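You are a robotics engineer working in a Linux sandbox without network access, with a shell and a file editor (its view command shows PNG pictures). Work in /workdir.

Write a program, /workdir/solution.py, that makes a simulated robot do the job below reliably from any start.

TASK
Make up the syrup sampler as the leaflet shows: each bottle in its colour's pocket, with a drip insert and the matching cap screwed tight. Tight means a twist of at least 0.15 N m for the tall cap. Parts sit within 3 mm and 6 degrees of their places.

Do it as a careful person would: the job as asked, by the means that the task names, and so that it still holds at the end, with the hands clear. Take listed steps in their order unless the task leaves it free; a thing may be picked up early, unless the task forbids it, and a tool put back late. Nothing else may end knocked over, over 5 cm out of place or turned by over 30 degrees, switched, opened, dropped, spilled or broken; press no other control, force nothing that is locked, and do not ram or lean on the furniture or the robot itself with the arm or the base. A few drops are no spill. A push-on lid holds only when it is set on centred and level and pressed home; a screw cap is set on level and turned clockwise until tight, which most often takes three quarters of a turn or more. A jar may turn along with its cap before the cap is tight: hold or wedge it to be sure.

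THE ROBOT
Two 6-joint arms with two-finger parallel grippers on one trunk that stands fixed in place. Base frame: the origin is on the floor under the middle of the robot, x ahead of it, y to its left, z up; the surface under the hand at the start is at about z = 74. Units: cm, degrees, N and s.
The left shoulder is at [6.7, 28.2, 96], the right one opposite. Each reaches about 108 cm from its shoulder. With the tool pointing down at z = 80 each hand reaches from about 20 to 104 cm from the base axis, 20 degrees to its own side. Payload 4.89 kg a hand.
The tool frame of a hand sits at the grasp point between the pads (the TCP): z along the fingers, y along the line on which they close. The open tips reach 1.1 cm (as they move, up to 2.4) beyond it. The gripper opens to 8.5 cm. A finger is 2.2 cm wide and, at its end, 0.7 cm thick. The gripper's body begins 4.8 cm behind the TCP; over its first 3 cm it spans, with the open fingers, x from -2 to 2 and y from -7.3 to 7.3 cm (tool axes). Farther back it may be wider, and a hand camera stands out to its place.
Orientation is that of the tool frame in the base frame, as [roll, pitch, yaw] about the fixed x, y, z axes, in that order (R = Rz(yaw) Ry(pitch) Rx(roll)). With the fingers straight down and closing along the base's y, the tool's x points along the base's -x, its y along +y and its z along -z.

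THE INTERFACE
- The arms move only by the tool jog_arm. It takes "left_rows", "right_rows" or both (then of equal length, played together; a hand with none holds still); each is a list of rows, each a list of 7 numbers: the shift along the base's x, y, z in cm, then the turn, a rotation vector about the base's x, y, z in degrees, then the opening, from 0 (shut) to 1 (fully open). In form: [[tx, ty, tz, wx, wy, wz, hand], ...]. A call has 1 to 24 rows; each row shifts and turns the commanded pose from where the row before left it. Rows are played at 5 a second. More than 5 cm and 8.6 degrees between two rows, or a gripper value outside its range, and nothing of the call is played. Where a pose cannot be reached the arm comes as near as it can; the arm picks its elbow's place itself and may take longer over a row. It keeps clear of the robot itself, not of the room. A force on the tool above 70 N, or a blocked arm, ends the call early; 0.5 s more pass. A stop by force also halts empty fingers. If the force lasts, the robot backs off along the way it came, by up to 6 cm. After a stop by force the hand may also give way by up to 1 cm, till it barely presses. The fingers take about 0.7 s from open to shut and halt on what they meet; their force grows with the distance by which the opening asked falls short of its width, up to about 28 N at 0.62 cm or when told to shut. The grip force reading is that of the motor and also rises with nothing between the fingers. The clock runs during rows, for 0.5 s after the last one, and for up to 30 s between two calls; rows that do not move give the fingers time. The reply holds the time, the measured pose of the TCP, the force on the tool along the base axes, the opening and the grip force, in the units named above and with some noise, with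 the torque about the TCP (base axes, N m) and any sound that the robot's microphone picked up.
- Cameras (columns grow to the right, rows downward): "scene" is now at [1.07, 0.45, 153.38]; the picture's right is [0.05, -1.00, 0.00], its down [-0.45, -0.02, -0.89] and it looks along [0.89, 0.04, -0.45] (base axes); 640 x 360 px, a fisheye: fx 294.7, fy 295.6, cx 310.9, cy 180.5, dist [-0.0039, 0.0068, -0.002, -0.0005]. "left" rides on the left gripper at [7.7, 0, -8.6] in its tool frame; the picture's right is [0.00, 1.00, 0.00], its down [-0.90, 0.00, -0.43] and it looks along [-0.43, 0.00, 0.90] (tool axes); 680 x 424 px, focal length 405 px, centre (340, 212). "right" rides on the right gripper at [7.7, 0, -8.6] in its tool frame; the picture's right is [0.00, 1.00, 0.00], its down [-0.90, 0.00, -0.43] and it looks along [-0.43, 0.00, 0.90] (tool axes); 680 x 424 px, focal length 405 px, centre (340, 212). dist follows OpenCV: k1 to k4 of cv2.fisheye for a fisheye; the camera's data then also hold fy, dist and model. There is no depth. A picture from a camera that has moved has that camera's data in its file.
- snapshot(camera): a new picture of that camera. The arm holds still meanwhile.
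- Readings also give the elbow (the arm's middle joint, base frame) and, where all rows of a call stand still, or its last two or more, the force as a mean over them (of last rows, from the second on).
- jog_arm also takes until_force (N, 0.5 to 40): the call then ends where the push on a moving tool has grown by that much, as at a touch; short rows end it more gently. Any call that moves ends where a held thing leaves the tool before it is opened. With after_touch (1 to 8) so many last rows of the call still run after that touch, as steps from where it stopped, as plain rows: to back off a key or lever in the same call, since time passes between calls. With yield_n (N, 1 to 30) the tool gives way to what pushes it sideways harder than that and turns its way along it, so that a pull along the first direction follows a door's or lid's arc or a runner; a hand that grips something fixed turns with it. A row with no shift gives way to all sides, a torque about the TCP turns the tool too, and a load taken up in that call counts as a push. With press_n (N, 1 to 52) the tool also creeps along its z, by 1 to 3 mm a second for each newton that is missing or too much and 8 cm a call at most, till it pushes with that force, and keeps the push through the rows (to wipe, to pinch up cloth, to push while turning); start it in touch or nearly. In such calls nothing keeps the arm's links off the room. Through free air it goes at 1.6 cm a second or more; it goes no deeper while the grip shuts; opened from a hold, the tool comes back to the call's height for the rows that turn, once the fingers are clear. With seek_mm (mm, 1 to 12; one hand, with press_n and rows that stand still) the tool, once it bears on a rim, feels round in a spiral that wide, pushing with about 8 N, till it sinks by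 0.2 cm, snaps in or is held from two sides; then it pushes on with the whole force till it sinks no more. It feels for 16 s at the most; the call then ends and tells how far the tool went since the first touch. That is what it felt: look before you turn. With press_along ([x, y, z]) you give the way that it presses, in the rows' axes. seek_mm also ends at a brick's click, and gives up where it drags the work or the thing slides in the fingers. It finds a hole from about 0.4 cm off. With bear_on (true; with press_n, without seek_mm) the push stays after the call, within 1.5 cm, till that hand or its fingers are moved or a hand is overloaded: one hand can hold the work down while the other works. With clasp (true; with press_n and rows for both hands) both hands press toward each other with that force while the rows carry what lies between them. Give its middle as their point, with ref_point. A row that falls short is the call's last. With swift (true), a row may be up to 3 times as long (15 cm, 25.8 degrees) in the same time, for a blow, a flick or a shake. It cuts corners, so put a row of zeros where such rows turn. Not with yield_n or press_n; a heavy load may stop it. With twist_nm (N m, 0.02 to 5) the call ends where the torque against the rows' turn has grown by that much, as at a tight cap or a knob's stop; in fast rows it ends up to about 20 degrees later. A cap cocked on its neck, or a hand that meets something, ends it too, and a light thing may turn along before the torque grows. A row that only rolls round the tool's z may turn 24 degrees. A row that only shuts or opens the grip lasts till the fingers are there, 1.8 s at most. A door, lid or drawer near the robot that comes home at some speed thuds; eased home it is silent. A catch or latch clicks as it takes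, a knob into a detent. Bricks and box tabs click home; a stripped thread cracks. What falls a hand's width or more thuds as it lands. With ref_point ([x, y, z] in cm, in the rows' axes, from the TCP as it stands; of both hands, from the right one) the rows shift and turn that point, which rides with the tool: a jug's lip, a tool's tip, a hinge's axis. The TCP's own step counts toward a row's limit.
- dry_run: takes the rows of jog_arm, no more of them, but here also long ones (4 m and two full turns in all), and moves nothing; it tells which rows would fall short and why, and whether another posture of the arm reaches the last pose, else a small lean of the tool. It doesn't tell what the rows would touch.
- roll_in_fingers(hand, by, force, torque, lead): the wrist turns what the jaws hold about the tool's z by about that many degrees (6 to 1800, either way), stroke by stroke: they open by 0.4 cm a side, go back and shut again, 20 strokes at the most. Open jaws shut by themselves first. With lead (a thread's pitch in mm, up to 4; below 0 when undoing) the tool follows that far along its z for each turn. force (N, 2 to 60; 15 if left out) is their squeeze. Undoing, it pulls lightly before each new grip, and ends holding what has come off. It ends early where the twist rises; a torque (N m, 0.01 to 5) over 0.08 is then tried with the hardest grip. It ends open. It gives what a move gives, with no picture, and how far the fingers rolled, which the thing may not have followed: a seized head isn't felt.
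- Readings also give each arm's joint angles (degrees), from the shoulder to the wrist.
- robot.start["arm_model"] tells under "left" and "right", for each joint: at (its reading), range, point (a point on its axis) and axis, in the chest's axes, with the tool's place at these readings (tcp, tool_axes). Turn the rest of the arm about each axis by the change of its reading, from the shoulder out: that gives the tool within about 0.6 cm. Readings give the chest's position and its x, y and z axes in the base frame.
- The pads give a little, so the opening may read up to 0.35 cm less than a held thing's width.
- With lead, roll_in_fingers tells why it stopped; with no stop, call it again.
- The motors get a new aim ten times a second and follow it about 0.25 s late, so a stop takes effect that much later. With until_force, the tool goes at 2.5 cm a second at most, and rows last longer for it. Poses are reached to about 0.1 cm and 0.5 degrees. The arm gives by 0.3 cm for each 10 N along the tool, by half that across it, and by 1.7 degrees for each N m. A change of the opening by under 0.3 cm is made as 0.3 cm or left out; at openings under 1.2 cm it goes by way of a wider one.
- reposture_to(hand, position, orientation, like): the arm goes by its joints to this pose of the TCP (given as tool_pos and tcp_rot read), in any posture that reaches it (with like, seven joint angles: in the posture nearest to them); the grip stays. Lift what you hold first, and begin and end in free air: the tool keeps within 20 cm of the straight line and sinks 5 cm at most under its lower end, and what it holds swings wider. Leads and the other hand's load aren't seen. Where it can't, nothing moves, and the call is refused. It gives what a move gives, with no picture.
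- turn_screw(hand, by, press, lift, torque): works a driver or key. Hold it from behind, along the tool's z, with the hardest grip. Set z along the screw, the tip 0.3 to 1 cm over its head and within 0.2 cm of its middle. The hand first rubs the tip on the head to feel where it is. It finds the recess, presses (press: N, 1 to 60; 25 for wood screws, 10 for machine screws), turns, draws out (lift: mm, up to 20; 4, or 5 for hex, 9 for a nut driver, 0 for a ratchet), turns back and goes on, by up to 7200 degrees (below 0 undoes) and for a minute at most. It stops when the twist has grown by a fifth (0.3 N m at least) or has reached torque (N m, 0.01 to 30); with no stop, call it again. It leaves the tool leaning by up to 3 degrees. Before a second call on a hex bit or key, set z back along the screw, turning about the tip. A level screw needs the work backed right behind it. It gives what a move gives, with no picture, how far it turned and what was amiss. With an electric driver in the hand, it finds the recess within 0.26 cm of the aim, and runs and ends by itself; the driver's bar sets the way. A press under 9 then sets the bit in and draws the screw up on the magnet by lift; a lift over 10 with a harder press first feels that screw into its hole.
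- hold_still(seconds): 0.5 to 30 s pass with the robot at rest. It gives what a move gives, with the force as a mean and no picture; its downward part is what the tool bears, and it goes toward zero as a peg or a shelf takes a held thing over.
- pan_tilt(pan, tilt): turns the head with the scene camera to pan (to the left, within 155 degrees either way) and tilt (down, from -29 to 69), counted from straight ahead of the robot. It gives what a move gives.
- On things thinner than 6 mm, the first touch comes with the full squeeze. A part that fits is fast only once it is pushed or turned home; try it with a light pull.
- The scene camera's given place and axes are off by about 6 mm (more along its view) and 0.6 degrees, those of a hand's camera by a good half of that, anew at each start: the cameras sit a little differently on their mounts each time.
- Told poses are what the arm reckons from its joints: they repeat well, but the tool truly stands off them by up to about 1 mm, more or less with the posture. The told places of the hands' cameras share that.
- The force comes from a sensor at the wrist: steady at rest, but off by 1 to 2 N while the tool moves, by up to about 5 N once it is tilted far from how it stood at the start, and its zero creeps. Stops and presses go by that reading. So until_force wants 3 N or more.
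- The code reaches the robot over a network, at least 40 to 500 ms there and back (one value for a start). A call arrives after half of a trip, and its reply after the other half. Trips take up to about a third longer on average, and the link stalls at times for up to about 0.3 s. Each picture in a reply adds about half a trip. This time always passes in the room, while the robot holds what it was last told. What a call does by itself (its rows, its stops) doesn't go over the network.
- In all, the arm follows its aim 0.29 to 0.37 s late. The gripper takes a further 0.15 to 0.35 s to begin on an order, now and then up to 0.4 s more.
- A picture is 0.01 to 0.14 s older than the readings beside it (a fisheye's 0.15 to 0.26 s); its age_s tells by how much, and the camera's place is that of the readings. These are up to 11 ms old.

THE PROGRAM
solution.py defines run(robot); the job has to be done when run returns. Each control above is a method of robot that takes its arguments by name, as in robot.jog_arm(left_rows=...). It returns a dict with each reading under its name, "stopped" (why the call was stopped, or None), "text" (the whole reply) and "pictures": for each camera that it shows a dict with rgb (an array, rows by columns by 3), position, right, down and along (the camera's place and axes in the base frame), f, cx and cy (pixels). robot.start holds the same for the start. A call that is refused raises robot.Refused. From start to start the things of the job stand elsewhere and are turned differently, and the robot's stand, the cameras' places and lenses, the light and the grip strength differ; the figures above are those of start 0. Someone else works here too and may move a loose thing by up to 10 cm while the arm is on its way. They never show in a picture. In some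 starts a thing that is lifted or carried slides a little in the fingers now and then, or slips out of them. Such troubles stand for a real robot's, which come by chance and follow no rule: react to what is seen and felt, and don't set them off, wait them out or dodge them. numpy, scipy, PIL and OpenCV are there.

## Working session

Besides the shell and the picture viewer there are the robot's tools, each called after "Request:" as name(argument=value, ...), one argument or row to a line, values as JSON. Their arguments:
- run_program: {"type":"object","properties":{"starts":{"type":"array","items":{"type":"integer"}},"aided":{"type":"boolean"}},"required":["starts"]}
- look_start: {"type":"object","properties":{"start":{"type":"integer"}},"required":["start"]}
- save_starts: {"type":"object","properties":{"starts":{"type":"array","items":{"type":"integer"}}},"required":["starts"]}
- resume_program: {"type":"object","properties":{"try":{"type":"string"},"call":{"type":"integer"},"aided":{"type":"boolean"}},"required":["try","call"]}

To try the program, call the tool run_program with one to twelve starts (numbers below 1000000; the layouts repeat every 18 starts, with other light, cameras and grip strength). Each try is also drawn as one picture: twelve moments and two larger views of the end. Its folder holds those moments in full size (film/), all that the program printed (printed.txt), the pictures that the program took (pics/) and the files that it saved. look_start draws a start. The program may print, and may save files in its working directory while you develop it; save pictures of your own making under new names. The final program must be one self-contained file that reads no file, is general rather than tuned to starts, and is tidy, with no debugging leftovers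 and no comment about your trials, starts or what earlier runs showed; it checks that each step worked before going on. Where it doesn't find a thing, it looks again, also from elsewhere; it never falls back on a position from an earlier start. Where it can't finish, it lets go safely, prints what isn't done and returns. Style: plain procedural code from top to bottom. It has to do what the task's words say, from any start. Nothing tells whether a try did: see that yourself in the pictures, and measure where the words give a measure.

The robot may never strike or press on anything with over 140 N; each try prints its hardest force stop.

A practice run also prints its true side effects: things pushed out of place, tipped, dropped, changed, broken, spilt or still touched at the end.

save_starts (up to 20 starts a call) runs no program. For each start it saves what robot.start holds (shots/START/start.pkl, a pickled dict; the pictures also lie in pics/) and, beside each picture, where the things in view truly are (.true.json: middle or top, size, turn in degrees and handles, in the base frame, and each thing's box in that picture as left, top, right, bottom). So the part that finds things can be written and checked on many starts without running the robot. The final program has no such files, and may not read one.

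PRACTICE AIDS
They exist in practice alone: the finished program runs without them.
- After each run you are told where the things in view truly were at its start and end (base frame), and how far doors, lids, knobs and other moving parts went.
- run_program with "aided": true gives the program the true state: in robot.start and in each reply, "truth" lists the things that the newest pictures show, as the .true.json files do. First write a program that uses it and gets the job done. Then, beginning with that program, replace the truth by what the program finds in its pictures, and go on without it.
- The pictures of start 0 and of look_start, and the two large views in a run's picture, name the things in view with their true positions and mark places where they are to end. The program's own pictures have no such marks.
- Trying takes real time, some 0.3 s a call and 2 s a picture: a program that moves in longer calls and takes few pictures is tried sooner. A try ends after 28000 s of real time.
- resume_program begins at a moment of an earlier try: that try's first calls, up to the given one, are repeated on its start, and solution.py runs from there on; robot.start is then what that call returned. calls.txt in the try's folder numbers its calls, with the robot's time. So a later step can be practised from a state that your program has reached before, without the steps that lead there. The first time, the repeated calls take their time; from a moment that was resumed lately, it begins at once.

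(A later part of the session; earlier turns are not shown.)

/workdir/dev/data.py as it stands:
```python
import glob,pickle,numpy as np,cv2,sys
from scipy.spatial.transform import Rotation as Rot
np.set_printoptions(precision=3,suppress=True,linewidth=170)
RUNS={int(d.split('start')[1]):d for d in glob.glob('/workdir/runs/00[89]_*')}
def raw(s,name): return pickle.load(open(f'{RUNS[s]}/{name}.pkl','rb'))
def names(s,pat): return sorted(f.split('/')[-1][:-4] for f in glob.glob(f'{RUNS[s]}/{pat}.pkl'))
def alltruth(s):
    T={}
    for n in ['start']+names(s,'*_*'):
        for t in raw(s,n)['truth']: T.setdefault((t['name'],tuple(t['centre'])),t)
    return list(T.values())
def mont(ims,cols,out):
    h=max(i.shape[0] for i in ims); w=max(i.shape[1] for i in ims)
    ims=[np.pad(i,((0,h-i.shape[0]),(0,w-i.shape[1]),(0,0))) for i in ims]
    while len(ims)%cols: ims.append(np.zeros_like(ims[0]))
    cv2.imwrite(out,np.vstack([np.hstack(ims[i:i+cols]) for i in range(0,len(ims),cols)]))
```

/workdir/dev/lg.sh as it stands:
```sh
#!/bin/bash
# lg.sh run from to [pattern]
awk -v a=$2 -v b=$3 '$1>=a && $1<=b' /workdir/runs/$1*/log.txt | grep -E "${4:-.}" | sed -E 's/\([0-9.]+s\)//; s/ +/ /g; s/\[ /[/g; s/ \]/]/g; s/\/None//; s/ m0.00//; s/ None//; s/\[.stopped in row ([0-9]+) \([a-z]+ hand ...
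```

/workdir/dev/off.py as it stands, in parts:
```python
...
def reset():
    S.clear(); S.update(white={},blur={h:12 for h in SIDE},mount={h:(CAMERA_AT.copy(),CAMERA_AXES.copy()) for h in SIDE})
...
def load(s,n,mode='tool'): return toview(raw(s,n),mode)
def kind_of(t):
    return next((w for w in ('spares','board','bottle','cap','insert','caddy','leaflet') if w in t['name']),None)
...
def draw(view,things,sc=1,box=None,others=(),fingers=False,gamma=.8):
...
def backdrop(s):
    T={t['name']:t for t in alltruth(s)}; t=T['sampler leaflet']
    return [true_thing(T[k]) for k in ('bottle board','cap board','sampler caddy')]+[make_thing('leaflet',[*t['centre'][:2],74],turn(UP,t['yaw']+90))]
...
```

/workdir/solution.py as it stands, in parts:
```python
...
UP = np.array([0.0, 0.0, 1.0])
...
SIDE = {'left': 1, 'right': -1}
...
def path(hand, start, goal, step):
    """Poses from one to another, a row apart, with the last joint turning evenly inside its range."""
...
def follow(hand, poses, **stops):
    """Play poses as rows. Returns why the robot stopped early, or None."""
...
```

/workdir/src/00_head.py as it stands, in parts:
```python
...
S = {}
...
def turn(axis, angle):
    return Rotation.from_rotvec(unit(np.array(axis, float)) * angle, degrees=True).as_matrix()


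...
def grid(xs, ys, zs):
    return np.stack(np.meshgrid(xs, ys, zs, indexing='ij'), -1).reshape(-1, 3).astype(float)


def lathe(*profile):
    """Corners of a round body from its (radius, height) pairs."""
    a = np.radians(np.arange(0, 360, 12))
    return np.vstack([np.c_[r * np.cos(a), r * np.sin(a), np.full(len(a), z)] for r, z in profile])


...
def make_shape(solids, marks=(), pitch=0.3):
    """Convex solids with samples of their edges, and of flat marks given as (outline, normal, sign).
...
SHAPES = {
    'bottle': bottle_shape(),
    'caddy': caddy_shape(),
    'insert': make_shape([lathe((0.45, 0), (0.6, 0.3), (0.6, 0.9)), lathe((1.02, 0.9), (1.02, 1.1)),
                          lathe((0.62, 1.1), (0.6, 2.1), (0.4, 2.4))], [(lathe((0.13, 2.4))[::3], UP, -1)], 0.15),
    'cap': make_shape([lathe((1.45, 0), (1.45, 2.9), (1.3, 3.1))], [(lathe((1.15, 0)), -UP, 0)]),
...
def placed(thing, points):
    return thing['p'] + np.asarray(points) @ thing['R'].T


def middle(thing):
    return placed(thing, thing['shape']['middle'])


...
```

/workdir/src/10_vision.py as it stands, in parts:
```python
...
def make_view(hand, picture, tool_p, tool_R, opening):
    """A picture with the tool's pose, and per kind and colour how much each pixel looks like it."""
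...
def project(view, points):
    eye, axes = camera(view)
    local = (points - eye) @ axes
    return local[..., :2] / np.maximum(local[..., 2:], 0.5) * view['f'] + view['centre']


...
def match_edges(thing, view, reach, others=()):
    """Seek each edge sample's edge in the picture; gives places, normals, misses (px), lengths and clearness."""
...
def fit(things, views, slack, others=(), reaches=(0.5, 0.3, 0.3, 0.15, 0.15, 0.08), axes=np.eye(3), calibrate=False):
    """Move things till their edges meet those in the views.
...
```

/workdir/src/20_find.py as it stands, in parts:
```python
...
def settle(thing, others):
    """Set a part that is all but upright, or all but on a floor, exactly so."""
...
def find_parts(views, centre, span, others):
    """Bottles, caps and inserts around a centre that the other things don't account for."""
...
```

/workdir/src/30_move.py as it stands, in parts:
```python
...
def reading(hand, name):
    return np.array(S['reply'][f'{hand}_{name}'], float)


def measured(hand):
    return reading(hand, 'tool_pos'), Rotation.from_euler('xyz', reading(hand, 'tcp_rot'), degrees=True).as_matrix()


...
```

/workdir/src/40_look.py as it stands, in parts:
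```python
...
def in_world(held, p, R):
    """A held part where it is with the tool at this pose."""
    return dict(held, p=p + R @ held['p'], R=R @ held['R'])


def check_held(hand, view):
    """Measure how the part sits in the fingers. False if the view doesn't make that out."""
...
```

```bash
cd /workdir && dev/lg.sh 012_start30 664 860 'held|creep|hover|SETB|confirm|inspect|land|screw|pick' | grep -v "creep -> -\?0.0" | awk 'NR<=36'; echo; awk '/screw_on [0-9]/{n++} n==1' runs/012_start30/log.txt | awk '/screw_on ->/{print; exit} 1' | sed -E 's/ +/ /g' | cut -c1-175; grep -E "screw_on ->|confirm -> cap" runs/012_start30/log.txt | cut -c1-150
```

```text
 664 p170 1510.5 creep -> 0.27 F [-1.5 -1.5 0.1] 
 671 p172 1521.9 inspect -> insert [59.88 -2.18 75.04] tilt 63 m0.80 [err [-0.02 -0.08 0.04] tilt 62] was [59.96 -2.16 75.23]; loose 6 
 671 p172 1521.9 pick insert right cost 3.1 slant 20 lean 43 roll 60 open 2.5
 677 p173 1536.9 pick -> p [-0.63 0. 3.79] [0.34 0. -0.94] o 1.21 [err [0.01 0.01 2.47] tilt 62] 
 678 p174 1536.9 held True p [-0.83 0. 3.63] [0.49 0. -0.87] o 1.21 [err [-0.12 0.03 0.04] tilt 62] sup 0.39 
 678 p174 1536.9 land [60.92 -1.47 74.48] tilt 62
 680 p175 1541.3 held True p [-0.79 -0.01 3.71] [0.45 0. -0.89] o 1.21 [err [-0.11 -0.02 0.05] tilt 51] sup 0.48 
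 683 p175 1548.1 creep -> 0.19 F [-0.6 0.3 -0.1] 
 690 p177 1559.2 inspect -> insert [61.6 -1.08 75.04] tilt 63 m0.51 [err [0. -0.08 0.04] tilt 61] was [60.01 -1.92 75.15]; loose 6 
 690 p177 1559.2 pick insert right cost 3.0 slant 20 lean 43 roll -6 open 2.5
 696 p178 1573.1 SETBACK the fingers didn't close on the insert @ pick
 739 p198 1688.8 inspect -> insert [67.3 7.87 75.04] tilt 61 m0.72 [err [-0.1 -0.13 0.04] tilt 61] was [67.25 7.9 75.04]; loose 6 
 739 p198 1688.8 pick insert right cost 8.8 slant 20 lean 41 roll -51 open 1.9
 745 p199 1705.3 pick -> p [-1.13 0. 3.79] [0.34 0. -0.94] o 1.24 [err [-0.02 -0.17 2.47] tilt 61] 
 746 p200 1705.3 held True p [-1.01 -0.01 3.81] [0.33 -0. -0.94] o 1.24 [err [-0.03 -0.14 -0.11] tilt 61] sup 0.36 
 753 p202 1720.0 held True p [-1.14 -0.02 3.74] [0.33 -0. -0.94] o 1.24 [err [-0.01 -0.03 0.12] tilt 3] sup 0.66 
 753 p202 1720.0 hover -> roll -97 bottle/lavender [74.94 5.32 79.1] tilt 0 [err [0.04 -0.18 0.] tilt 0 lav] 
 756 p202 1727.1 creep -> 1.14 F [-1.2 1.4 -0.3] 
 764 p204 1742.9 held True p [-1.1 -0.02 3.69] [0.33 -0. -0.94] o 1.24 [err [0.03 -0.03 0.24] tilt 3] sup 0.71 
 764 p204 1742.9 hover -> roll -97 bottle/lavender [74.93 5.33 79.1] tilt 0 [err [0.03 -0.17 0.] tilt 0 lav] 
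 767 p204 1751.3 creep -> 0.33 F [-1.2 1.9 -0.1] 
 774 p206 1762.4 confirm -> insert [74.96 5.3 83.7] tilt 0 [err [0.06 -0.2 0.] tilt 0] 
 778 p208 1770.5 inspect -> cap/mint [70.21 -28.92 76.35] tilt 0 m0.89 [err [-0.09 -0.02 0.05] tilt 0] was [70.21 -28.86 76.35]; loose 5 
 778 p208 1770.5 pick cap right cost 0.0 slant 0 lean 0 roll -0 open 4.2
 784 p209 1783.7 pick -> p [-0. 0. 2.99] [0. 0. -1.] mint o 2.87 [err [-0.05 -0.01 2.59] tilt 0] 
 785 p210 1783.7 held True p [-0.02 -0.01 3.] [-0.01 0. -1.] mint o 2.87 [err [-0.02 -0.02 -0.02] tilt 0] sup 0.79 
 791 p212 1796.2 held True p [-0.03 -0.01 3.02] [-0.01 0. -1.] mint o 2.87 [err [-0.15 -0.08 0.04] tilt 0] sup 0.91 
 791 p212 1796.2 hover -> roll -159 bottle/mint [71.32 9.91 79.1] tilt 0 [err [-0.08 0.01 0.] tilt 0 min] 
 794 p212 1804.5 creep -> 0.13 F [-1.3 0. -0.5] 
 794 p212 1804.5 screw_on 2
 819 p212 1868.6 screw_on -> 0.24 
 826 p214 1883.1 confirm -> cap/mint [71.36 9.93 83.7] tilt 0 [err [-0.04 0.03 0.] tilt 0] 
 830 p216 1891.0 inspect -> cap/cherry [64.61 -13.6 76.35] tilt 0 m0.87 [err [-0.09 -0.1 0.05] tilt 0] was [64.62 -13.62 76.35]; loose 4 
 830 p216 1891.0 pick cap right cost 0.0 slant 0 lean 0 roll -1 open 4.2
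 836 p217 1905.3 pick -> p [-0. 0. 2.99] [0. 0. -1.] cherry o 2.87 [err [-0.03 -0.17 2.64] tilt 0] 
 837 p218 1905.3 held True p [0.01 -0.01 3.02] [0. 0. -1.] cherry o 2.87 [err [-0.04 -0.08 0.01] tilt 0] sup 0.90 

 794 p212 1804.5 screw_on 2
 795 p212 1804.5 . {'twist_nm': 0.1} [71.32, 9.95, 85.62] roll 32.8 F [-0.4, -1.4, 2.6] T [-0.11, -0.13, 0.06] o 2.87 []
 796 p212 1810.8 . {'twist_nm': 0.1} [71.46, 9.94, 85.55] roll 120.0 F [-2.3, -0.9, 2.9] T [0.0, -0.08, 0.05] o 2.87 []
 797 p212 1814.2 . {} [71.43, 9.94, 85.45] roll 120.2 F [-1.3, -0.1, 0.1] T [0.0, -0.18, 0.02] o 3.81 []
 798 p212 1816.1 . {} [71.38, 9.89, 85.42] roll -165.1 F [-1.1, 0.1, -0.5] T [-0.02, -0.16, 0.03] o 3.81 []
 799 p212 1820.2 . {} [71.38, 9.87, 85.38] roll -165.1 F [-1.3, -0.1, -0.3] T [0.01, -0.17, 0.03] o 3.81 []
 800 p212 1821.9 . {} [71.38, 9.87, 85.39] roll -165.1 F [-1.1, 0.1, -0.2] T [0.0, -0.15, 0.02] o 2.87 []
 801 p212 1823.8 . {'twist_nm': 0.1} [71.4, 9.9, 85.24] roll 25.1 F [-1.0, -0.4, 2.6] T [-0.03, -0.12, 0.06] o 2.87 []
 802 p212 1830.6 . {'twist_nm': 0.1} [71.38, 9.84, 85.16] roll 120.0 F [-1.6, -1.5, 2.6] T [-0.12, -0.16, 0.05] o 2.87 []
 803 p212 1834.1 . {} [71.39, 9.85, 85.05] roll 120.2 F [-1.6, 0.2, -0.4] T [-0.05, -0.2, 0.03] o 3.81 []
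 804 p212 1836.0 . {} [71.37, 9.87, 85.06] roll -164.8 F [-1.2, 0.1, -0.4] T [-0.03, -0.15, 0.03] o 3.81 []
 805 p212 1840.0 . {} [71.37, 9.87, 85.07] roll -164.8 F [-1.4, 0.3, -0.4] T [-0.05, -0.18, 0.03] o 3.81 []
 806 p212 1841.7 . {} [71.37, 9.87, 85.07] roll -164.8 F [-1.3, -0.1, -0.4] T [0.01, -0.17, 0.03] o 2.87 []
 807 p212 1843.6 . {'twist_nm': 0.1} [71.38, 9.9, 84.93] roll -0.6 F [-1.4, 0.2, 0.2] T [0.03, -0.24, -0.05] o 2.87 ['stopped in row 23 (right hand): the torque grew by the am
 808 p212 1849.9 . {'seconds': 0.5} [71.38, 9.9, 84.93] roll -1.2 F [-1.3, 0.0, -0.2] T [-0.01, -0.19, -0.03] o 2.87 []
 809 p212 1851.3 . {} [71.38, 9.9, 84.93] roll -1.2 F [-1.5, -0.1, -0.3] T [0.02, -0.18, -0.03] o 2.87 []
 810 p212 1853.1 . {} [71.38, 9.9, 84.93] roll 1.7 F [-1.3, 0.0, -0.6] T [-0.01, -0.19, 0.05] o 2.87 []
 811 p212 1854.4 . {} [71.38, 9.9, 84.93] roll 1.7 F [-1.4, 0.1, -0.3] T [-0.06, -0.15, 0.03] o 2.87 []
 812 p212 1856.2 . {} [71.38, 9.9, 84.93] roll 4.8 F [-1.1, 0.3, -0.3] T [-0.07, -0.16, 0.04] o 2.87 []
 813 p212 1857.5 . {} [71.38, 9.9, 84.93] roll 4.8 F [-1.3, 0.1, -0.2] T [-0.07, -0.15, 0.01] o 2.87 []
 814 p212 1859.2 . {} [71.38, 9.9, 84.93] roll 7.3 F [-0.9, 0.3, -0.5] T [-0.05, -0.14, 0.24] o 2.87 []
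 815 p212 1860.6 . {} [71.38, 9.9, 84.93] roll 7.4 F [-1.0, 0.2, -0.5] T [-0.04, -0.16, 0.21] o 2.87 []
 816 p212 1862.3 . {} [71.38, 9.9, 84.93] roll 10.3 F [-1.4, 0.1, -0.2] T [-0.03, -0.19, 0.29] o 2.87 []
 817 p212 1863.7 . {} [71.38, 9.9, 84.93] roll 10.5 F [-1.4, 0.2, -0.2] T [-0.07, -0.21, 0.26] o 2.87 []
 818 p212 1865.5 . {} [71.38, 9.9, 84.93] roll 13.2 F [-1.0, 0.3, -0.1] T [-0.08, -0.14, 0.29] o 2.87 []
 819 p212 1866.9 . {} [71.38, 9.9, 84.93] roll 13.3 F [-1.0, 0.1, 0.0] T [-0.05, -0.14, 0.27] o 2.87 []
 819 p212 1868.6 screw_on -> 0.24 (0.1s)
 819 p212 1868.6  screw_on -> 0.24 (0.1s)
 826 p214 1883.1  confirm -> cap/mint [71.36  9.93 83.7 ] tilt 0 m0.00 [err [-0.04  0.03  0.  ] tilt 0] (0.3s)
 890 p224 2033.0  screw_on -> 0.25 (0.1s)
 897 p226 2047.4  confirm -> cap/cherry [68.06 14.45 83.7 ] tilt 0 m0.00 [err [-0.04  0.05  0.  ] tilt 0] (0.2s)
 968 p236 2211.3  screw_on -> 0.26 (0.2s)
 975 p238 2225.8  confirm -> cap/lavender [74.93  5.51 83.7 ] tilt 0 m0.00 [err [0.03 0.01 0.  ] tilt 0] (0.2s)
1016 p244 2324.9  screw_on -> 0.24 (0.1s)
1023 p246 2339.3  confirm -> cap/ginger [78.2   0.99 83.7 ] tilt 0 m0.00 [err [-0.1  -0.01  0.  ] tilt 0] (0.2s)
1089 p256 2494.1  screw_on -> 0.24 (0.1s)
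1096 p258 2508.5  confirm -> cap/vanilla [64.75 18.84 83.7 ] tilt 0 m0.00 [err [-0.05 -0.06  0.  ] tilt 0] (0.2s)
```

```bash
cd /workdir && ls -la --time-style=full-iso runs/012_start30 | cut -c30-; ls -la --time-style=full-iso runs/012_start30/pics | sed -n '4p;$p' | cut -c30-; cat > dev/rec.py <<'E'
exec(open('/workdir/dev/off.py').read())
import functools
np.set_printoptions(precision=2,suppress=True,linewidth=200,legacy='1.25')
@functools.lru_cache(None)
def records(run):
    d=glob.glob(f'/workdir/runs/{run}*')[0]; R=[]
    with open(d+'/rec.pkl','rb') as f:
        try:
            while 1: R.append(pickle.load(f))
        except (EOFError,pickle.UnpicklingError): pass
    P=sorted((f for f in glob.glob(d+'/pics/*.png') if not f.split('/')[-1].startswith('000')),key=lambda f:int(f.split('/')[-1].split('_')[0]))
    return d,R,[(i,r) for i,r in enumerate(R) if r[0]=='snapshot'],P
def shots(run): return range(1,len(records(run)[2])+1)
def stack(run,k): return records(run)[2][k-1][1][3]['stack']
def state(run,k): return records(run)[2][k-1][1][3]
def shot(run,k,load_state=True):
    """k-th snapshot (1-based, = p number in the log after it); sets S as it was."""
    d,R,N,P=records(run); i,(name,kw,r,st)=N[k-1]; h=kw['camera']
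    f=lambda t:t and dict(t,shape=SHAPES[t['kind']],views=None)
    if load_state:
        S.update(white=dict(st['white']),blur=dict(st['blur']),mount=dict(st['mount']),colours=st['colours'],caddy=f(st['caddy']),fixed=[f(t) for t in st['fixed']],loose=[f(t) for t in st['loose']],
             seated={a:f(t) for a,t in st['seated'].items()},held={a:f(t) for a,t in st['held'].items()},keep_out=[],failed=[])
    S['reply']=st['reply']
    q=dict(r['pictures'][h],rgb=cv2.imread(P[k-1])[...,::-1]); o=float(reading(h,'opening'))
    v=make_view(h,q,*measured(h),o); v.update(truth=r.get('truth') or [],opening=o,call=i,stack=st['stack']); return v
def nearest_true(v,t):
    key={'caddy':'caddy','bottle':' bottle','cap':'tall cap','insert':'insert'}[t['kind']]
    c=[u for u in v['truth'] if key in u['name']]
    return min(c,key=lambda u:np.linalg.norm(middle(t)-u['centre'])) if c else None
E
cat > dev/a1.py <<'E'
exec(open('/workdir/dev/rec.py').read())
run='012_start30'; T=[]
for k,sc,hw in ((29,2,120),(64,2,120),(102,6,40),(110,6,40),(137,6,40),(157,6,40),(174,6,40),(202,6,40)):
    v=shot(run,k); h=v['hand']; check_held(h,v); w=in_world(S['held'][h],v['p'],v['R']); print(k,v['stack'][-3:],nearest_true(v,w))
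    T.append(draw(v,[w],sc,(project(v,middle(w)),np.array([hw,hw])),gamma=.6))
mont(T,4,'/workdir/tmp/a.png')
E
python3 dev/a1.py
```

```text
4096 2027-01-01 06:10:40.599512297 +0000 .
4096 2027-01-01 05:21:25.107387639 +0000 ..
2997 1970-01-01 00:00:00.000000000 +0000 calls.txt
4096 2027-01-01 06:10:40.495512292 +0000 film
3348 1970-01-01 00:00:00.000000000 +0000 film.png
1603 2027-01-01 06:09:45.495630640 +0000 log.txt
0480 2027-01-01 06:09:40.014606950 +0000 pics
 118 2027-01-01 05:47:33.070942436 +0000 printed.txt
4822 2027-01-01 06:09:45.495630640 +0000 rec.pkl
2100 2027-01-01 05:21:25.115374808 +0000 solution.py
94 1970-01-01 00:00:00.000000000 +0000 000_left.json
63 1970-01-01 00:00:00.000000000 +0000 997_right.png
29 ['hover', 'snap', 'keep'] {'name': 'square ginger bottle', 'centre': [78.3, 1.2, 91.4], 'size': [3.6, 3.6, 8.6], 'yaw': -141.0, 'tilt': 1, 'foot_top_z': [87.1, 95.8]}
64 ['hover', 'snap', 'keep'] {'name': 'square cherry bottle', 'centre': [68.3, 14.3, 91.4], 'size': [3.6, 3.6, 8.6], 'yaw': -52.0, 'tilt': 1, 'foot_top_z': [87.0, 95.7]}
102 ['hover', 'snap', 'keep'] {'name': 'drip insert', 'centre': [64.6, 19.0, 88.1], 'size': [2.0, 2.0, 2.4], 'yaw': -112.0, 'tilt': 0, 'foot_top_z': [86.9, 89.3]}
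110 ['hover', 'snap', 'keep'] {'name': 'drip insert', 'centre': [78.1, 1.3, 88.3], 'size': [2.0, 2.0, 2.4], 'yaw': -168.0, 'tilt': 3, 'foot_top_z': [87.0, 89.5]}
137 ['hover', 'snap', 'keep'] {'name': 'drip insert', 'centre': [78.4, 0.9, 88.0], 'size': [2.0, 2.0, 2.4], 'yaw': -83.0, 'tilt': 1, 'foot_top_z': [86.8, 89.2]}
157 ['hover', 'snap', 'keep'] {'name': 'drip insert', 'centre': [71.5, 10.0, 88.1], 'size': [2.0, 2.0, 2.4], 'yaw': 32.0, 'tilt': 10, 'foot_top_z': [86.8, 89.5]}
174 ['verify_hold', 'snap', 'keep'] {'name': 'drip insert', 'centre': [60.0, -2.1, 77.5], 'size': [2.0, 2.0, 2.4], 'yaw': -111.0, 'tilt': 62, 'foot_top_z': [75.8, 79.1]}
202 ['hover', 'snap', 'keep'] {'name': 'drip insert', 'centre': [75.0, 5.7, 88.1], 'size': [2.0, 2.0, 2.4], 'yaw': -60.0, 'tilt': 3, 'foot_top_z': [86.8, 89.3]}
```

View /workdir/tmp/a.png

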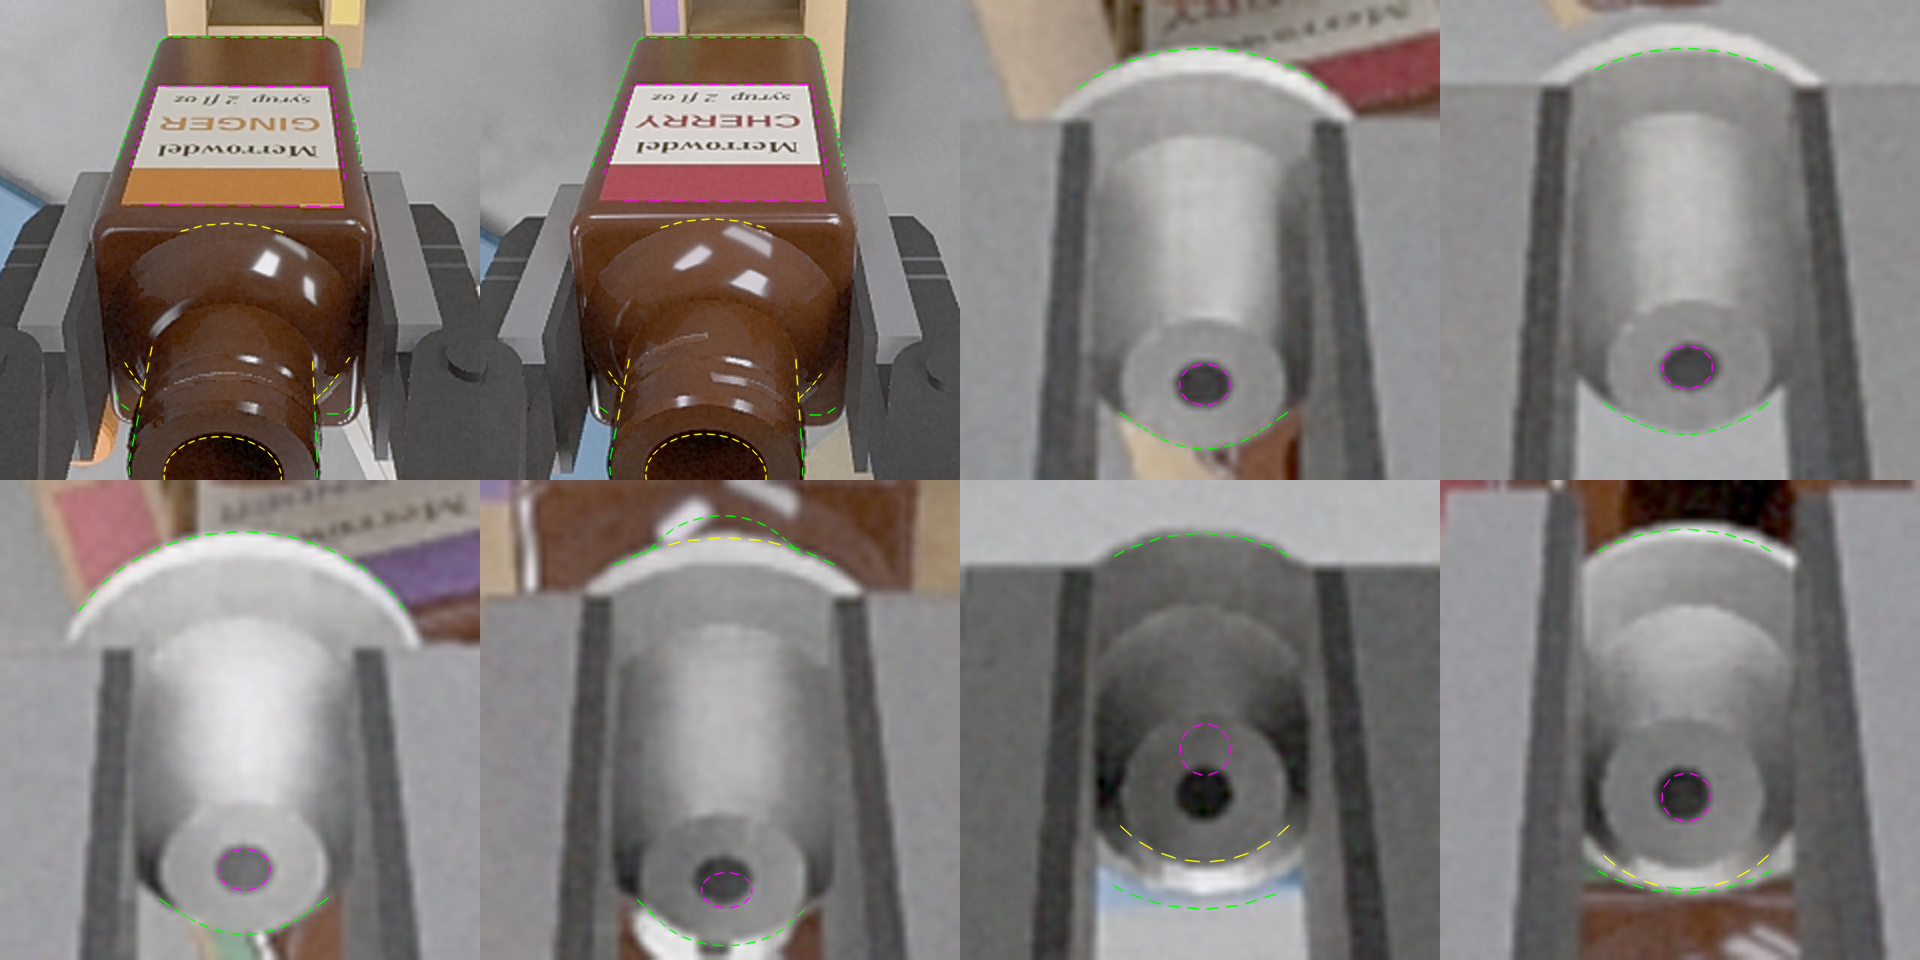

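```bash
cd /workdir && sed -n '83,86p;414,417p' runs/012_start30/calls.txt; cat > dev/x1.py <<'E'


def run(robot):
    np.set_printoptions(precision=2, suppress=True, linewidth=200, legacy='1.25')
    S.update(robot=robot, reply=robot.start)
    h = 'left' if 0.5 < robot.start['left_opening'] < 4 else 'right'
    S.update(aim={x: measured(x) for x in SIDE}, grip={h: 0.0}, held={h: None})
    p0, R0 = measured(h)
    def show(tag):
        r = S['reply']
        t = [u for u in robot.snapshot(camera=h)['truth'] if np.linalg.norm(np.array(u['centre'][:2]) - p0[:2]) < 1.5]
        print(tag, r['time_s'], measured(h)[0] - p0, 'rot', Rotation.from_matrix(measured(h)[1] @ R0.T).as_rotvec(degrees=True), 'F', r[h + '_ft_force'], [(u['centre'], u['tilt']) for u in t],
              [l[:330] for l in r['text'].split('\n') if l and not l.startswith(('left_', 'right_', 'chest', 'head', 'time_s', 'left joints', 'right joints', 'truth'))])
    show('start')
    for off, kw in (((0, 0), dict(press_n=10, seek_mm=4)), ((0.15, 0.1), dict(press_n=8, seek_mm=6)), ((0, 0.1), dict(press_n=8, yield_n=1))):
        follow(h, path(h, S['aim'][h], (measured(h)[0] * UP + p0 * [1, 1, 0] + [0, 0, 0.0], R0), 0.3))
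        follow(h, path(h, S['aim'][h], (p0 + [0, 0, 0.5], R0), 0.4))
        follow(h, path(h, S['aim'][h], (p0 + [*off, 0.1], R0), 0.3))
        S['reply'] = robot.jog_arm(**{h + '_rows': [[0] * 7] * (24 if 'yield_n' in kw else 3)}, **kw)
        S['aim'][h] = measured(h)
        show(str((off, kw)))
E
cat src/*.py dev/x1.py > solution.py
```

```text
83 232.6 s jog_arm
84 234.3 s jog_arm
85 235.7 s hold_still
86 237.4 s jog_arm
414 978.5 s jog_arm
415 982.5 s jog_arm
416 984.0 s hold_still
417 985.7 s jog_arm
```

Request:
resume_program(
  try="012_start30",
  call=85,
  aided=true,
)

```text
start 30: the program ran to its end; ended at 299 s after 16 calls; force stops 0; side effects: sa ginger is still touched; picture: runs/013_start30/film.png
truly, at the start (base frame, cm): sampler caddy middle [73.7, 11.2, 75.7], turned 139.0 degrees; square vanilla bottle middle [78.0, 42.0, 79.1], turned -174.0 degrees; drip insert middle [67.7, -35.2, 76.0], turned -103.0 degrees; square cherry bottle middle [68.8, 47.6, 79.1], turned -159.0 degrees; drip insert middle [62.2, -26.4, 76.0], turned -86.0 degrees; square mint bottle middle [79.3, 33.5, 79.1], turned -19.0 degrees; drip insert middle [55.4, -27.4, 76.0], turned -43.0 degrees; square lavender bottle middle [61.4, 49.3, 79.1], turned -30.0 degrees; drip insert middle [60.4, -34.8, 76.0], turned 157.0 degrees; square ginger bottle middle [71.8, 36.5, 79.1], turned -91.0 degrees; drip insert middle [74.4, -28.6, 76.0], turned -95.0 degrees; tall cap middle [73.7, -15.5, 76.3], turned -86.0 degrees; tall cap middle [64.7, -13.5, 76.3], turned -73.0 degrees; tall cap middle [70.3, -28.9, 76.3], turned -92.0 degrees; tall cap middle [85.7, -31.5, 76.3], turned 96.0 degrees; tall cap middle [85.3, -19.7, 76.3],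 turned 178.0 degrees
truly, at the end (base frame, cm): sampler caddy middle [72.0, 10.4, 75.7], turned 126.0 degrees; drip insert middle [67.7, -35.2, 76.0], turned -103.0 degrees; drip insert middle [62.2, -26.4, 76.0], turned -86.0 degrees; drip insert middle [55.4, -27.4, 76.0], turned -43.0 degrees; square lavender bottle middle [61.4, 49.3, 79.1], turned -30.0 degrees; drip insert middle [60.4, -34.8, 76.0], turned 157.0 degrees; square ginger bottle middle [78.6, 1.4, 79.1], turned -142.0 degrees; drip insert middle [74.4, -28.6, 76.0], turned -95.0 degrees; tall cap middle [73.7, -15.5, 76.3], turned -86.0 degrees; tall cap middle [64.7, -13.5, 76.3], turned -73.0 degrees; tall cap middle [70.3, -28.9, 76.3], turned -92.0 degrees; tall cap middle [85.7, -31.5, 76.3], turned 96.0 degrees; tall cap middle [85.3, -19.7, 76.3], turned 178.0 degrees; sampler leaflet middle [104.6, 6.9, 87.3], turned -90.0 degrees; cap board middle [70.1, -24.2, 74.9], turned -88.0 degrees; spares board middle [73.2, 1.6, 51.4], turned -91.0 degrees
start 235.7 [0. 0. 0.] rot [0. 0. 0.] F [-0.6, -0.2, -1.5] [([78.5, 1.3, 81.5], 1)] []
((0, 0), {'press_n': 10, 'seek_mm': 4}) 260.1 [ 0.   -0.16 -2.59] rot [ 0.11 -0.3   0.31] F [0.7, -2.0, 6.4] [([78.5, 1.1, 79.1], 0)] ['the left tool went since the first touch: [0.01, -0.06, -0.19]']
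((0.15, 0.1), {'press_n': 8, 'seek_mm': 6}) 285.5 [ 0.02  0.81 -2.73] rot [-0.1   0.8  -2.61] F [-8.8, -0.4, 7.0] [([78.5, 2.1, 79.1], 1)] ['the left tool went since the first touch: [0.03, 0.68, -0.14]']
((0, 0.1), {'press_n': 8, 'yield_n': 1}) 298.3 [ 0.17  0.12 -2.78] rot [ 0.09 -0.44 -0.39] F [-0.2, -2.0, 6.1] [([78.6, 1.4, 79.1], 0)] []
```

Request:
resume_program(
  try="012_start30",
  call=416,
  aided=true,
)

```text
start 30: the program ran to its end; ended at 1036 s after 16 calls; force stops 0; side effects: sa insert1 is still touched; picture: runs/014_start30/film.png
truly, at the start (base frame, cm): sampler caddy middle [73.7, 11.2, 75.7], turned 139.0 degrees; square vanilla bottle middle [78.0, 42.0, 79.1], turned -174.0 degrees; drip insert middle [67.7, -35.2, 76.0], turned -103.0 degrees; square cherry bottle middle [68.8, 47.6, 79.1], turned -159.0 degrees; drip insert middle [62.2, -26.4, 76.0], turned -86.0 degrees; square mint bottle middle [79.3, 33.5, 79.1], turned -19.0 degrees; drip insert middle [55.4, -27.4, 76.0], turned -43.0 degrees; square lavender bottle middle [61.4, 49.3, 79.1], turned -30.0 degrees; drip insert middle [60.4, -34.8, 76.0], turned 157.0 degrees; square ginger bottle middle [71.8, 36.5, 79.1], turned -91.0 degrees; drip insert middle [74.4, -28.6, 76.0], turned -95.0 degrees; tall cap middle [73.7, -15.5, 76.3], turned -86.0 degrees; tall cap middle [64.7, -13.5, 76.3], turned -73.0 degrees; tall cap middle [70.3, -28.9, 76.3], turned -92.0 degrees; tall cap middle [85.7, -31.5, 76.3], turned 96.0 degrees; tall cap middle [85.3, -19.7, 76.3], turned 178.0 degrees
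truly, at the end (base frame, cm): sampler caddy middle [71.4, 10.0, 75.7], turned 128.0 degrees; square vanilla bottle middle [64.5, 18.7, 79.1], turned 128.0 degrees; square cherry bottle middle [68.0, 14.4, 79.1], turned -52.0 degrees; drip insert middle [78.1, 1.3, 84.6], turned -148.0 degrees; square mint bottle middle [71.3, 10.0, 79.1], turned 38.0 degrees; square lavender bottle middle [74.8, 5.6, 79.1], turned 38.0 degrees; square ginger bottle middle [78.2, 1.1, 79.1], turned -143.0 degrees; tall cap middle [73.7, -15.5, 76.3], turned -86.0 degrees; tall cap middle [64.7, -13.5, 76.3], turned -73.0 degrees; tall cap middle [85.3, -19.7, 76.3], turned 178.0 degrees; sampler leaflet middle [104.6, 6.9, 87.3], turned -90.0 degrees; cap board middle [70.1, -24.2, 74.9], turned -88.0 degrees; spares board middle [73.2, 1.6, 51.4], turned -91.0 degrees; bottle board middle [71.9, 41.0, 74.4], turned -91.0 degrees; deli cup middle [101.8, 37.2, 77.8], turned 0.0 degrees
start 982.4 [0. 0. 0.] rot [0. 0. 0.] F [-1.3, -0.8, -0.2] [([78.0, 1.3, 84.6], 5), ([78.2, 1.0, 79.1], 0)] []
((0, 0), {'press_n': 10, 'seek_mm': 4}) 1002.0 [ 0.2  -0.29 -0.86] rot [ 0.15 -0.38 -0.03] F [-0.5, -0.7, 1.0] [([78.2, 1.0, 83.7], 3), ([78.3, 1.0, 79.1], 0)] ['the right tool went since the first touch: [0.17, -0.32, -0.86]', 'stopped in row 3 (right hand): it sank and bears again, or is held from two sides; the commanded pose is now the measured one']
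((0.15, 0.1), {'press_n': 8, 'seek_mm': 6}) 1023.6 [ 0.16 -0.28 -0.86] rot [ 0.24 -0.27 -0.02] F [-1.1, -0.2, 0.7] [([78.2, 1.0, 83.8], 4), ([78.2, 1.1, 79.1], 0)] ['the right tool went since the first touch: [-0.01, -0.41, -0.82]', 'stopped in row 3 (right hand): it sank and bears again, or is held from two sides; the commanded pose is now the measured one']
((0, 0.1), {'press_n': 8, 'yield_n': 1}) 1035.1 [ 0.07  0.05 -0.04] rot [ 0.13 -0.18 -0.01] F [-0.4, -1.2, 8.5] [([78.1, 1.3, 84.6], 4), ([78.2, 1.1, 79.1], 0)] []
```

```bash
cd /workdir && cat > dev/s1.py <<'E'
exec(open('/workdir/dev/rec.py').read())
from scipy.optimize import minimize
CAL=pickle.load(open('/workdir/tmp/CAL.pkl','rb'))
def bshape(q):
    rc,hs,r0,r1,h1,r2,h2,rn,hn,rm,lw,lb,lt,rt=q
    ball=[np.array(v)/np.linalg.norm(v) for v in grid([0,1],[0,1],[0,1])[1:]]
    body=np.vstack([grid([-x,x],[-y,y],[z,hs-z]) for x,y,z in [(1.8-rc+rc*b[0],1.8-rc+rc*b[1],rc-rc*b[2]) for b in ball]])
    label=np.array([[1.8,-lw,lb],[1.8,lw,lb],[1.8,lw,lt],[1.8,-lw,lt]])
    marks=[(label@turn(UP,a).T,turn(UP,a)[:,0],-1) for a in range(0,360,90)]
    return make_shape([body,lathe((r0,hs),(r1,h1),(r2,h2),(rn,hn)),lathe((rn,hn),(rn,8.52),(rt,8.6))],marks+[(lathe((rm,8.6)),UP,0)])
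sets=[]
for s in sorted(RUNS):
    reset(); S['mount']=CAL[s]; B=backdrop(s); load(s,'left_over0'); S['blur']={'left':3,'right':3}
    for n in names(s,'left_near*a'):
        V=[load(s,n),load(s,n[:-1]+'b')]; c=V[0]['p']+[3,0,0]
        F=[f for f in find_parts(V,c,3,B) if f['kind']=='bottle' and np.linalg.norm((middle(f)-c)[:2])<1.5]
        if F and (tl(F[0])>10 or s%3==0):
            settle(F[0],B); sets.append((dict(S['mount']),V,F[0],[.3,.3,1e-3,1e-3,1e-3,2] if tl(F[0])<10 else [.3,.3,.03,1,1,2]))
for k in (27,29,64,74,94):
    v=shot('012_start30',k); check_held('left',v); sets.append((dict(S['mount']),[v],in_world(S['held']['left'],v['p'],v['R']),[.3,.3,.3,2,2,2]))
pickle.dump([(m,V,{k:x for k,x in t.items() if k!='shape'},sl) for m,V,t,sl in sets],open('/workdir/tmp/bsets.pkl','wb'))
T=[]
for m,V,t,sl in sets:
    if tl(t)>10 and len(T)<4:
        S['mount']=m; v=V[len(T)%2]; T.append(draw(v,[t],3,(project(v,placed(t,5.8*UP)),np.array([80,80])),gamma=.6))
mont(T,4,'/workdir/tmp/a.png'); print(len(sets))
E
python3 dev/s1.py
```

```text
15
```

View /workdir/tmp/a.png

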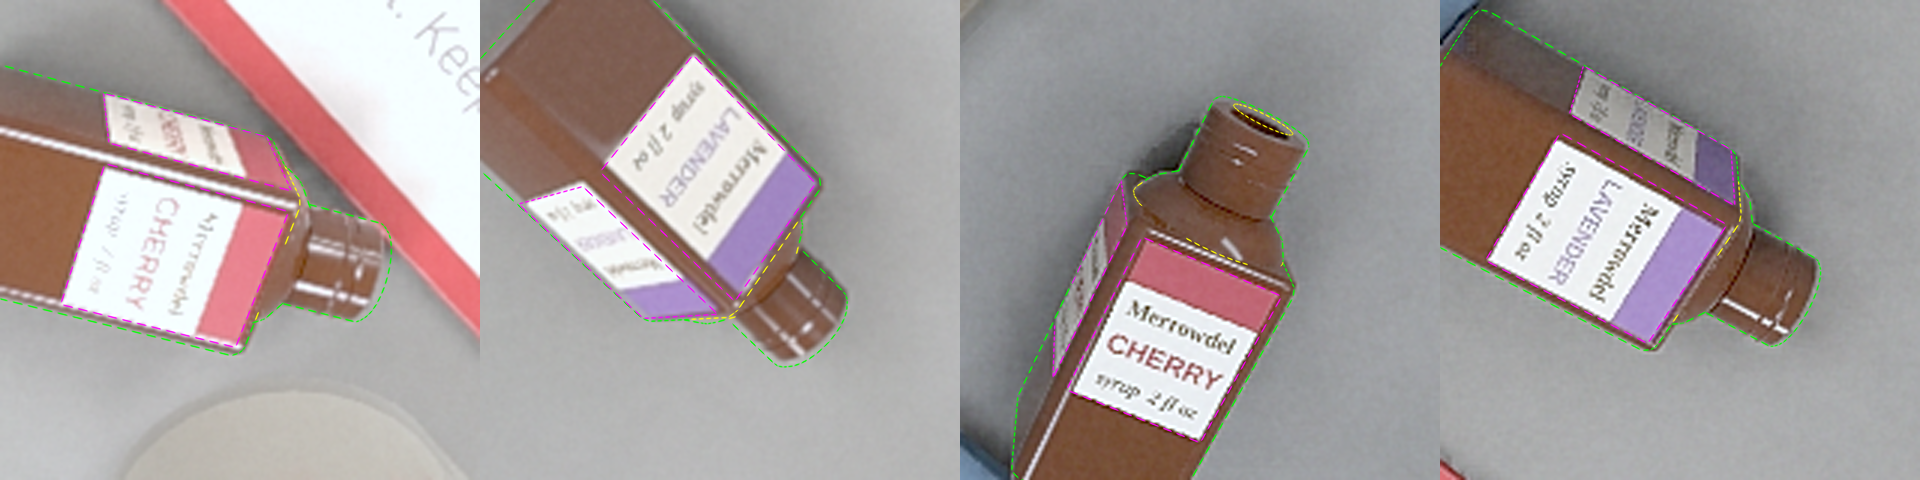

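```bash
cd /workdir && cat > dev/s2.py <<'E'
exec(open('/workdir/dev/s1.py').read().split('sets=[]')[0])
reset(); sets=pickle.load(open('/workdir/tmp/bsets.pkl','rb'))
def cost(q,keep=False):
    sh=bshape(q); c=[]
    for m,V,t,sl in sets:
        S['mount']=m; u=dict(t,shape=sh); fit([u],V,sl,reaches=(.2,.12,.08))
        if keep: t.update(p=u['p'],R=u['R'])
        met=tot=0
        for v in V:
            _,_,miss,ln,cl=match_edges(u,v,.12); met+=(ln*cl*np.exp(-miss**2/2/.8**2)).sum(); tot+=ln.sum()
        c.append(met/tot)
    return np.mean(c)
nm='rc hs r0 r1 h1 r2 h2 rn hn rm lw lb lt rt'.split()
q=np.array([.25,6.2,1.7,1.55,6.5,1.3,6.75,1.05,6.9,.65,1.5,2.4,5.95,.98]); best=cost(q,True); print(best)
for st in (.08,.04,.04,.02,.02):
    for i in range(len(q)):
        for sg in (1,-1):
            mv=0
            while 1:
                r=q.copy(); r[i]+=sg*st
                try: c=cost(r)
                except Exception: break
                if c>best+3e-4: q,best,mv=r,c,1
                else: break
            if mv: break
    best=cost(q,True); print(round(best,3),dict(zip(nm,q.round(2))),flush=True)
E
timeout 570 python3 dev/s2.py
```

```text
0.5596626955574732
0.626 {'rc': 0.25, 'hs': 6.36, 'r0': 1.7, 'r1': 1.55, 'h1': 6.5, 'r2': 1.3, 'h2': 6.75, 'rn': 1.05, 'hn': 6.98, 'rm': 0.65, 'lw': 1.42, 'lb': 2.4, 'lt': 6.11, 'rt': 0.66}
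0.683 {'rc': 0.29, 'hs': 6.4, 'r0': 1.7, 'r1': 1.55, 'h1': 6.5, 'r2': 1.3, 'h2': 6.75, 'rn': 1.05, 'hn': 6.98, 'rm': 0.65, 'lw': 1.42, 'lb': 2.52, 'lt': 6.11, 'rt': 0.66}
0.694 {'rc': 0.33, 'hs': 6.44, 'r0': 1.7, 'r1': 1.55, 'h1': 6.5, 'r2': 1.3, 'h2': 6.75, 'rn': 1.05, 'hn': 7.02, 'rm': 0.65, 'lw': 1.42, 'lb': 2.52, 'lt': 6.11, 'rt': 0.66}
0.697 {'rc': 0.35, 'hs': 6.44, 'r0': 1.72, 'r1': 1.55, 'h1': 6.5, 'r2': 1.3, 'h2': 6.75, 'rn': 1.05, 'hn': 7.02, 'rm': 0.65, 'lw': 1.42, 'lb': 2.54, 'lt': 6.11, 'rt': 0.66}
0.698 {'rc': 0.35, 'hs': 6.46, 'r0': 1.72, 'r1': 1.55, 'h1': 6.5, 'r2': 1.3, 'h2': 6.75, 'rn': 1.05, 'hn': 7.02, 'rm': 0.65, 'lw': 1.42, 'lb': 2.54, 'lt': 6.11, 'rt': 0.66}
```

```bash
cd /workdir && cat > dev/s3.py <<'E'
exec(open('/workdir/dev/rec.py').read())
which=sys.argv[1]
CAL=pickle.load(open('/workdir/tmp/CAL.pkl','rb'))
def bshape(q):
    rc,hs,r0,r1,h1,rn,hn,rm,lw,lb,lt,top=q
    ball=[np.array(v)/np.linalg.norm(v) for v in grid([0,1],[0,1],[0,1])[1:]]
    body=np.vstack([grid([-x,x],[-y,y],[z,hs-z]) for x,y,z in [(1.8-rc+rc*b[0],1.8-rc+rc*b[1],rc-rc*b[2]) for b in ball]])
    label=np.array([[1.8,-lw,lb],[1.8,lw,lb],[1.8,lw,lt],[1.8,-lw,lt]])
    marks=[(label@turn(UP,a).T,turn(UP,a)[:,0],-1) for a in range(0,360,90)]
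    return make_shape([body,lathe((r0,hs),(r1,h1),(rn,hn)),lathe((rn,hn),(rn,top))],marks+[(lathe((rm,top)),UP,0)])
def cshape(q):
    r,hs,rt,h,ri=q
    return make_shape([lathe((r,0),(r,hs),(rt,h))],[(lathe((ri,0)),-UP,0)])
def ishape(q):
    r0,h0,r1,rf,hf0,hf1,rs0,rs1,hs,rt,h,rd=q
    return make_shape([lathe((r0,0),(r1,h0),(r1,hf0)),lathe((rf,hf0),(rf,hf1)),lathe((rs0,hf1),(rs1,hs),(rt,h))],[(lathe((rd,h))[::3],UP,-1)],.15)
if which=='bottle':
    reset(); sets=pickle.load(open('/workdir/tmp/bsets.pkl','rb')); mk=bshape; nm='rc hs r0 r1 h1 rn hn rm lw lb lt top'.split(); q=[.35,6.45,1.72,1.45,6.78,1.05,7.05,.65,1.42,2.54,6.11,8.56]
else:
    sets=[]
    for s in sorted(RUNS):
        reset(); S['mount']=CAL[s]; B=backdrop(s); load(s,'right_over0'); S['blur']={'left':3,'right':3}
        for n in names(s,'right_near*a'):
            V=[load(s,n),load(s,n[:-1]+'b')]; c=V[0]['p']
            t=min(V[1]['truth'],key=lambda t:np.linalg.norm((t['centre']-c)[:2]))
            if kind_of(t)!=which or len(sets)>21: continue
            F=[f for f in find_parts(V,c,2,B) if f['kind']==which and np.linalg.norm((middle(f)-c)[:2])<1.5]
            if F:
                settle(F[0],B)
                for v in V: v['maps']={k:x for k,x in v['maps'].items() if k in (which,F[0]['colour'])}
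                sets.append((dict(S['mount']),V,F[0],[.3,.3,1e-3,1e-3,1e-3,2] if tl(F[0])<10 else [.3,.3,.03,1,1,2]))
    if which=='cap': mk,nm,q=cshape,'r hs rt h ri'.split(),[1.45,2.9,1.3,3.1,1.15]; print([t['size'] for t in alltruth(19) if 'tall' in t['name']][:1])
    else: mk,nm,q=ishape,'r0 h0 r1 rf hf0 hf1 rs0 rs1 hs rt h rd'.split(),[.45,.3,.6,1.02,.9,1.1,.62,.6,2.1,.4,2.4,.13]
def cost(q,keep=False):
    sh=mk(q); c=[]
    for m,V,t,sl in sets:
        S['mount']=m; u=dict(t,shape=sh); fit([u],V,sl,reaches=(.2,.12,.08))
        if keep: t.update(p=u['p'],R=u['R'])
        met=tot=0
        for v in V:
            _,_,miss,ln,cl=match_edges(u,v,.12); met+=(ln*cl*np.exp(-miss**2/2/.8**2)).sum(); tot+=ln.sum()
        c.append(met/tot)
    return np.mean(c)
q=np.array(q); best=cost(q,True); print(len(sets),best)
for st in (.04,.04,.02,.02,.01):
    for i in range(len(q)):
        for sg in (1,-1):
            mv=0
            while 1:
                r=q.copy(); r[i]+=sg*st
                try: c=cost(r)
                except Exception: break
                if c>best+4e-4: q,best,mv=r,c,1
                else: break
            if mv: break
    best=cost(q,True)
print(which,round(best,3),dict(zip(nm,q.round(2))),flush=True)
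E
export OMP_NUM_THREADS=1 OPENBLAS_NUM_THREADS=1; (timeout 560 python3 dev/s3.py bottle &  (timeout 200 python3 dev/s3.py cap; timeout 350 python3 dev/s3.py insert); wait)
```

```text
[[2.9, 2.9, 3.1]]
22 0.6893100533754727
cap 0.802 {'r': 1.47, 'hs': 2.95, 'rt': 1.22, 'h': 3.1, 'ri': 1.01}
15 0.6552989348546797
bottle 0.684 {'rc': 0.36, 'hs': 6.47, 'r0': 1.72, 'r1': 1.41, 'h1': 6.78, 'rn': 1.03, 'hn': 7.19, 'rm': 0.65, 'lw': 1.43, 'lb': 2.54, 'lt': 6.11, 'top': 8.6}
20 0.6587722084210225
insert 0.802 {'r0': 0.5, 'h0': 0.18, 'r1': 0.64, 'rf': 1.04, 'hf0': 0.94, 'hf1': 1.14, 'rs0': 0.62, 'rs1': 0.64, 'hs': 2.12, 'rt': 0.44, 'h': 2.44, 'rd': 0.12}
```

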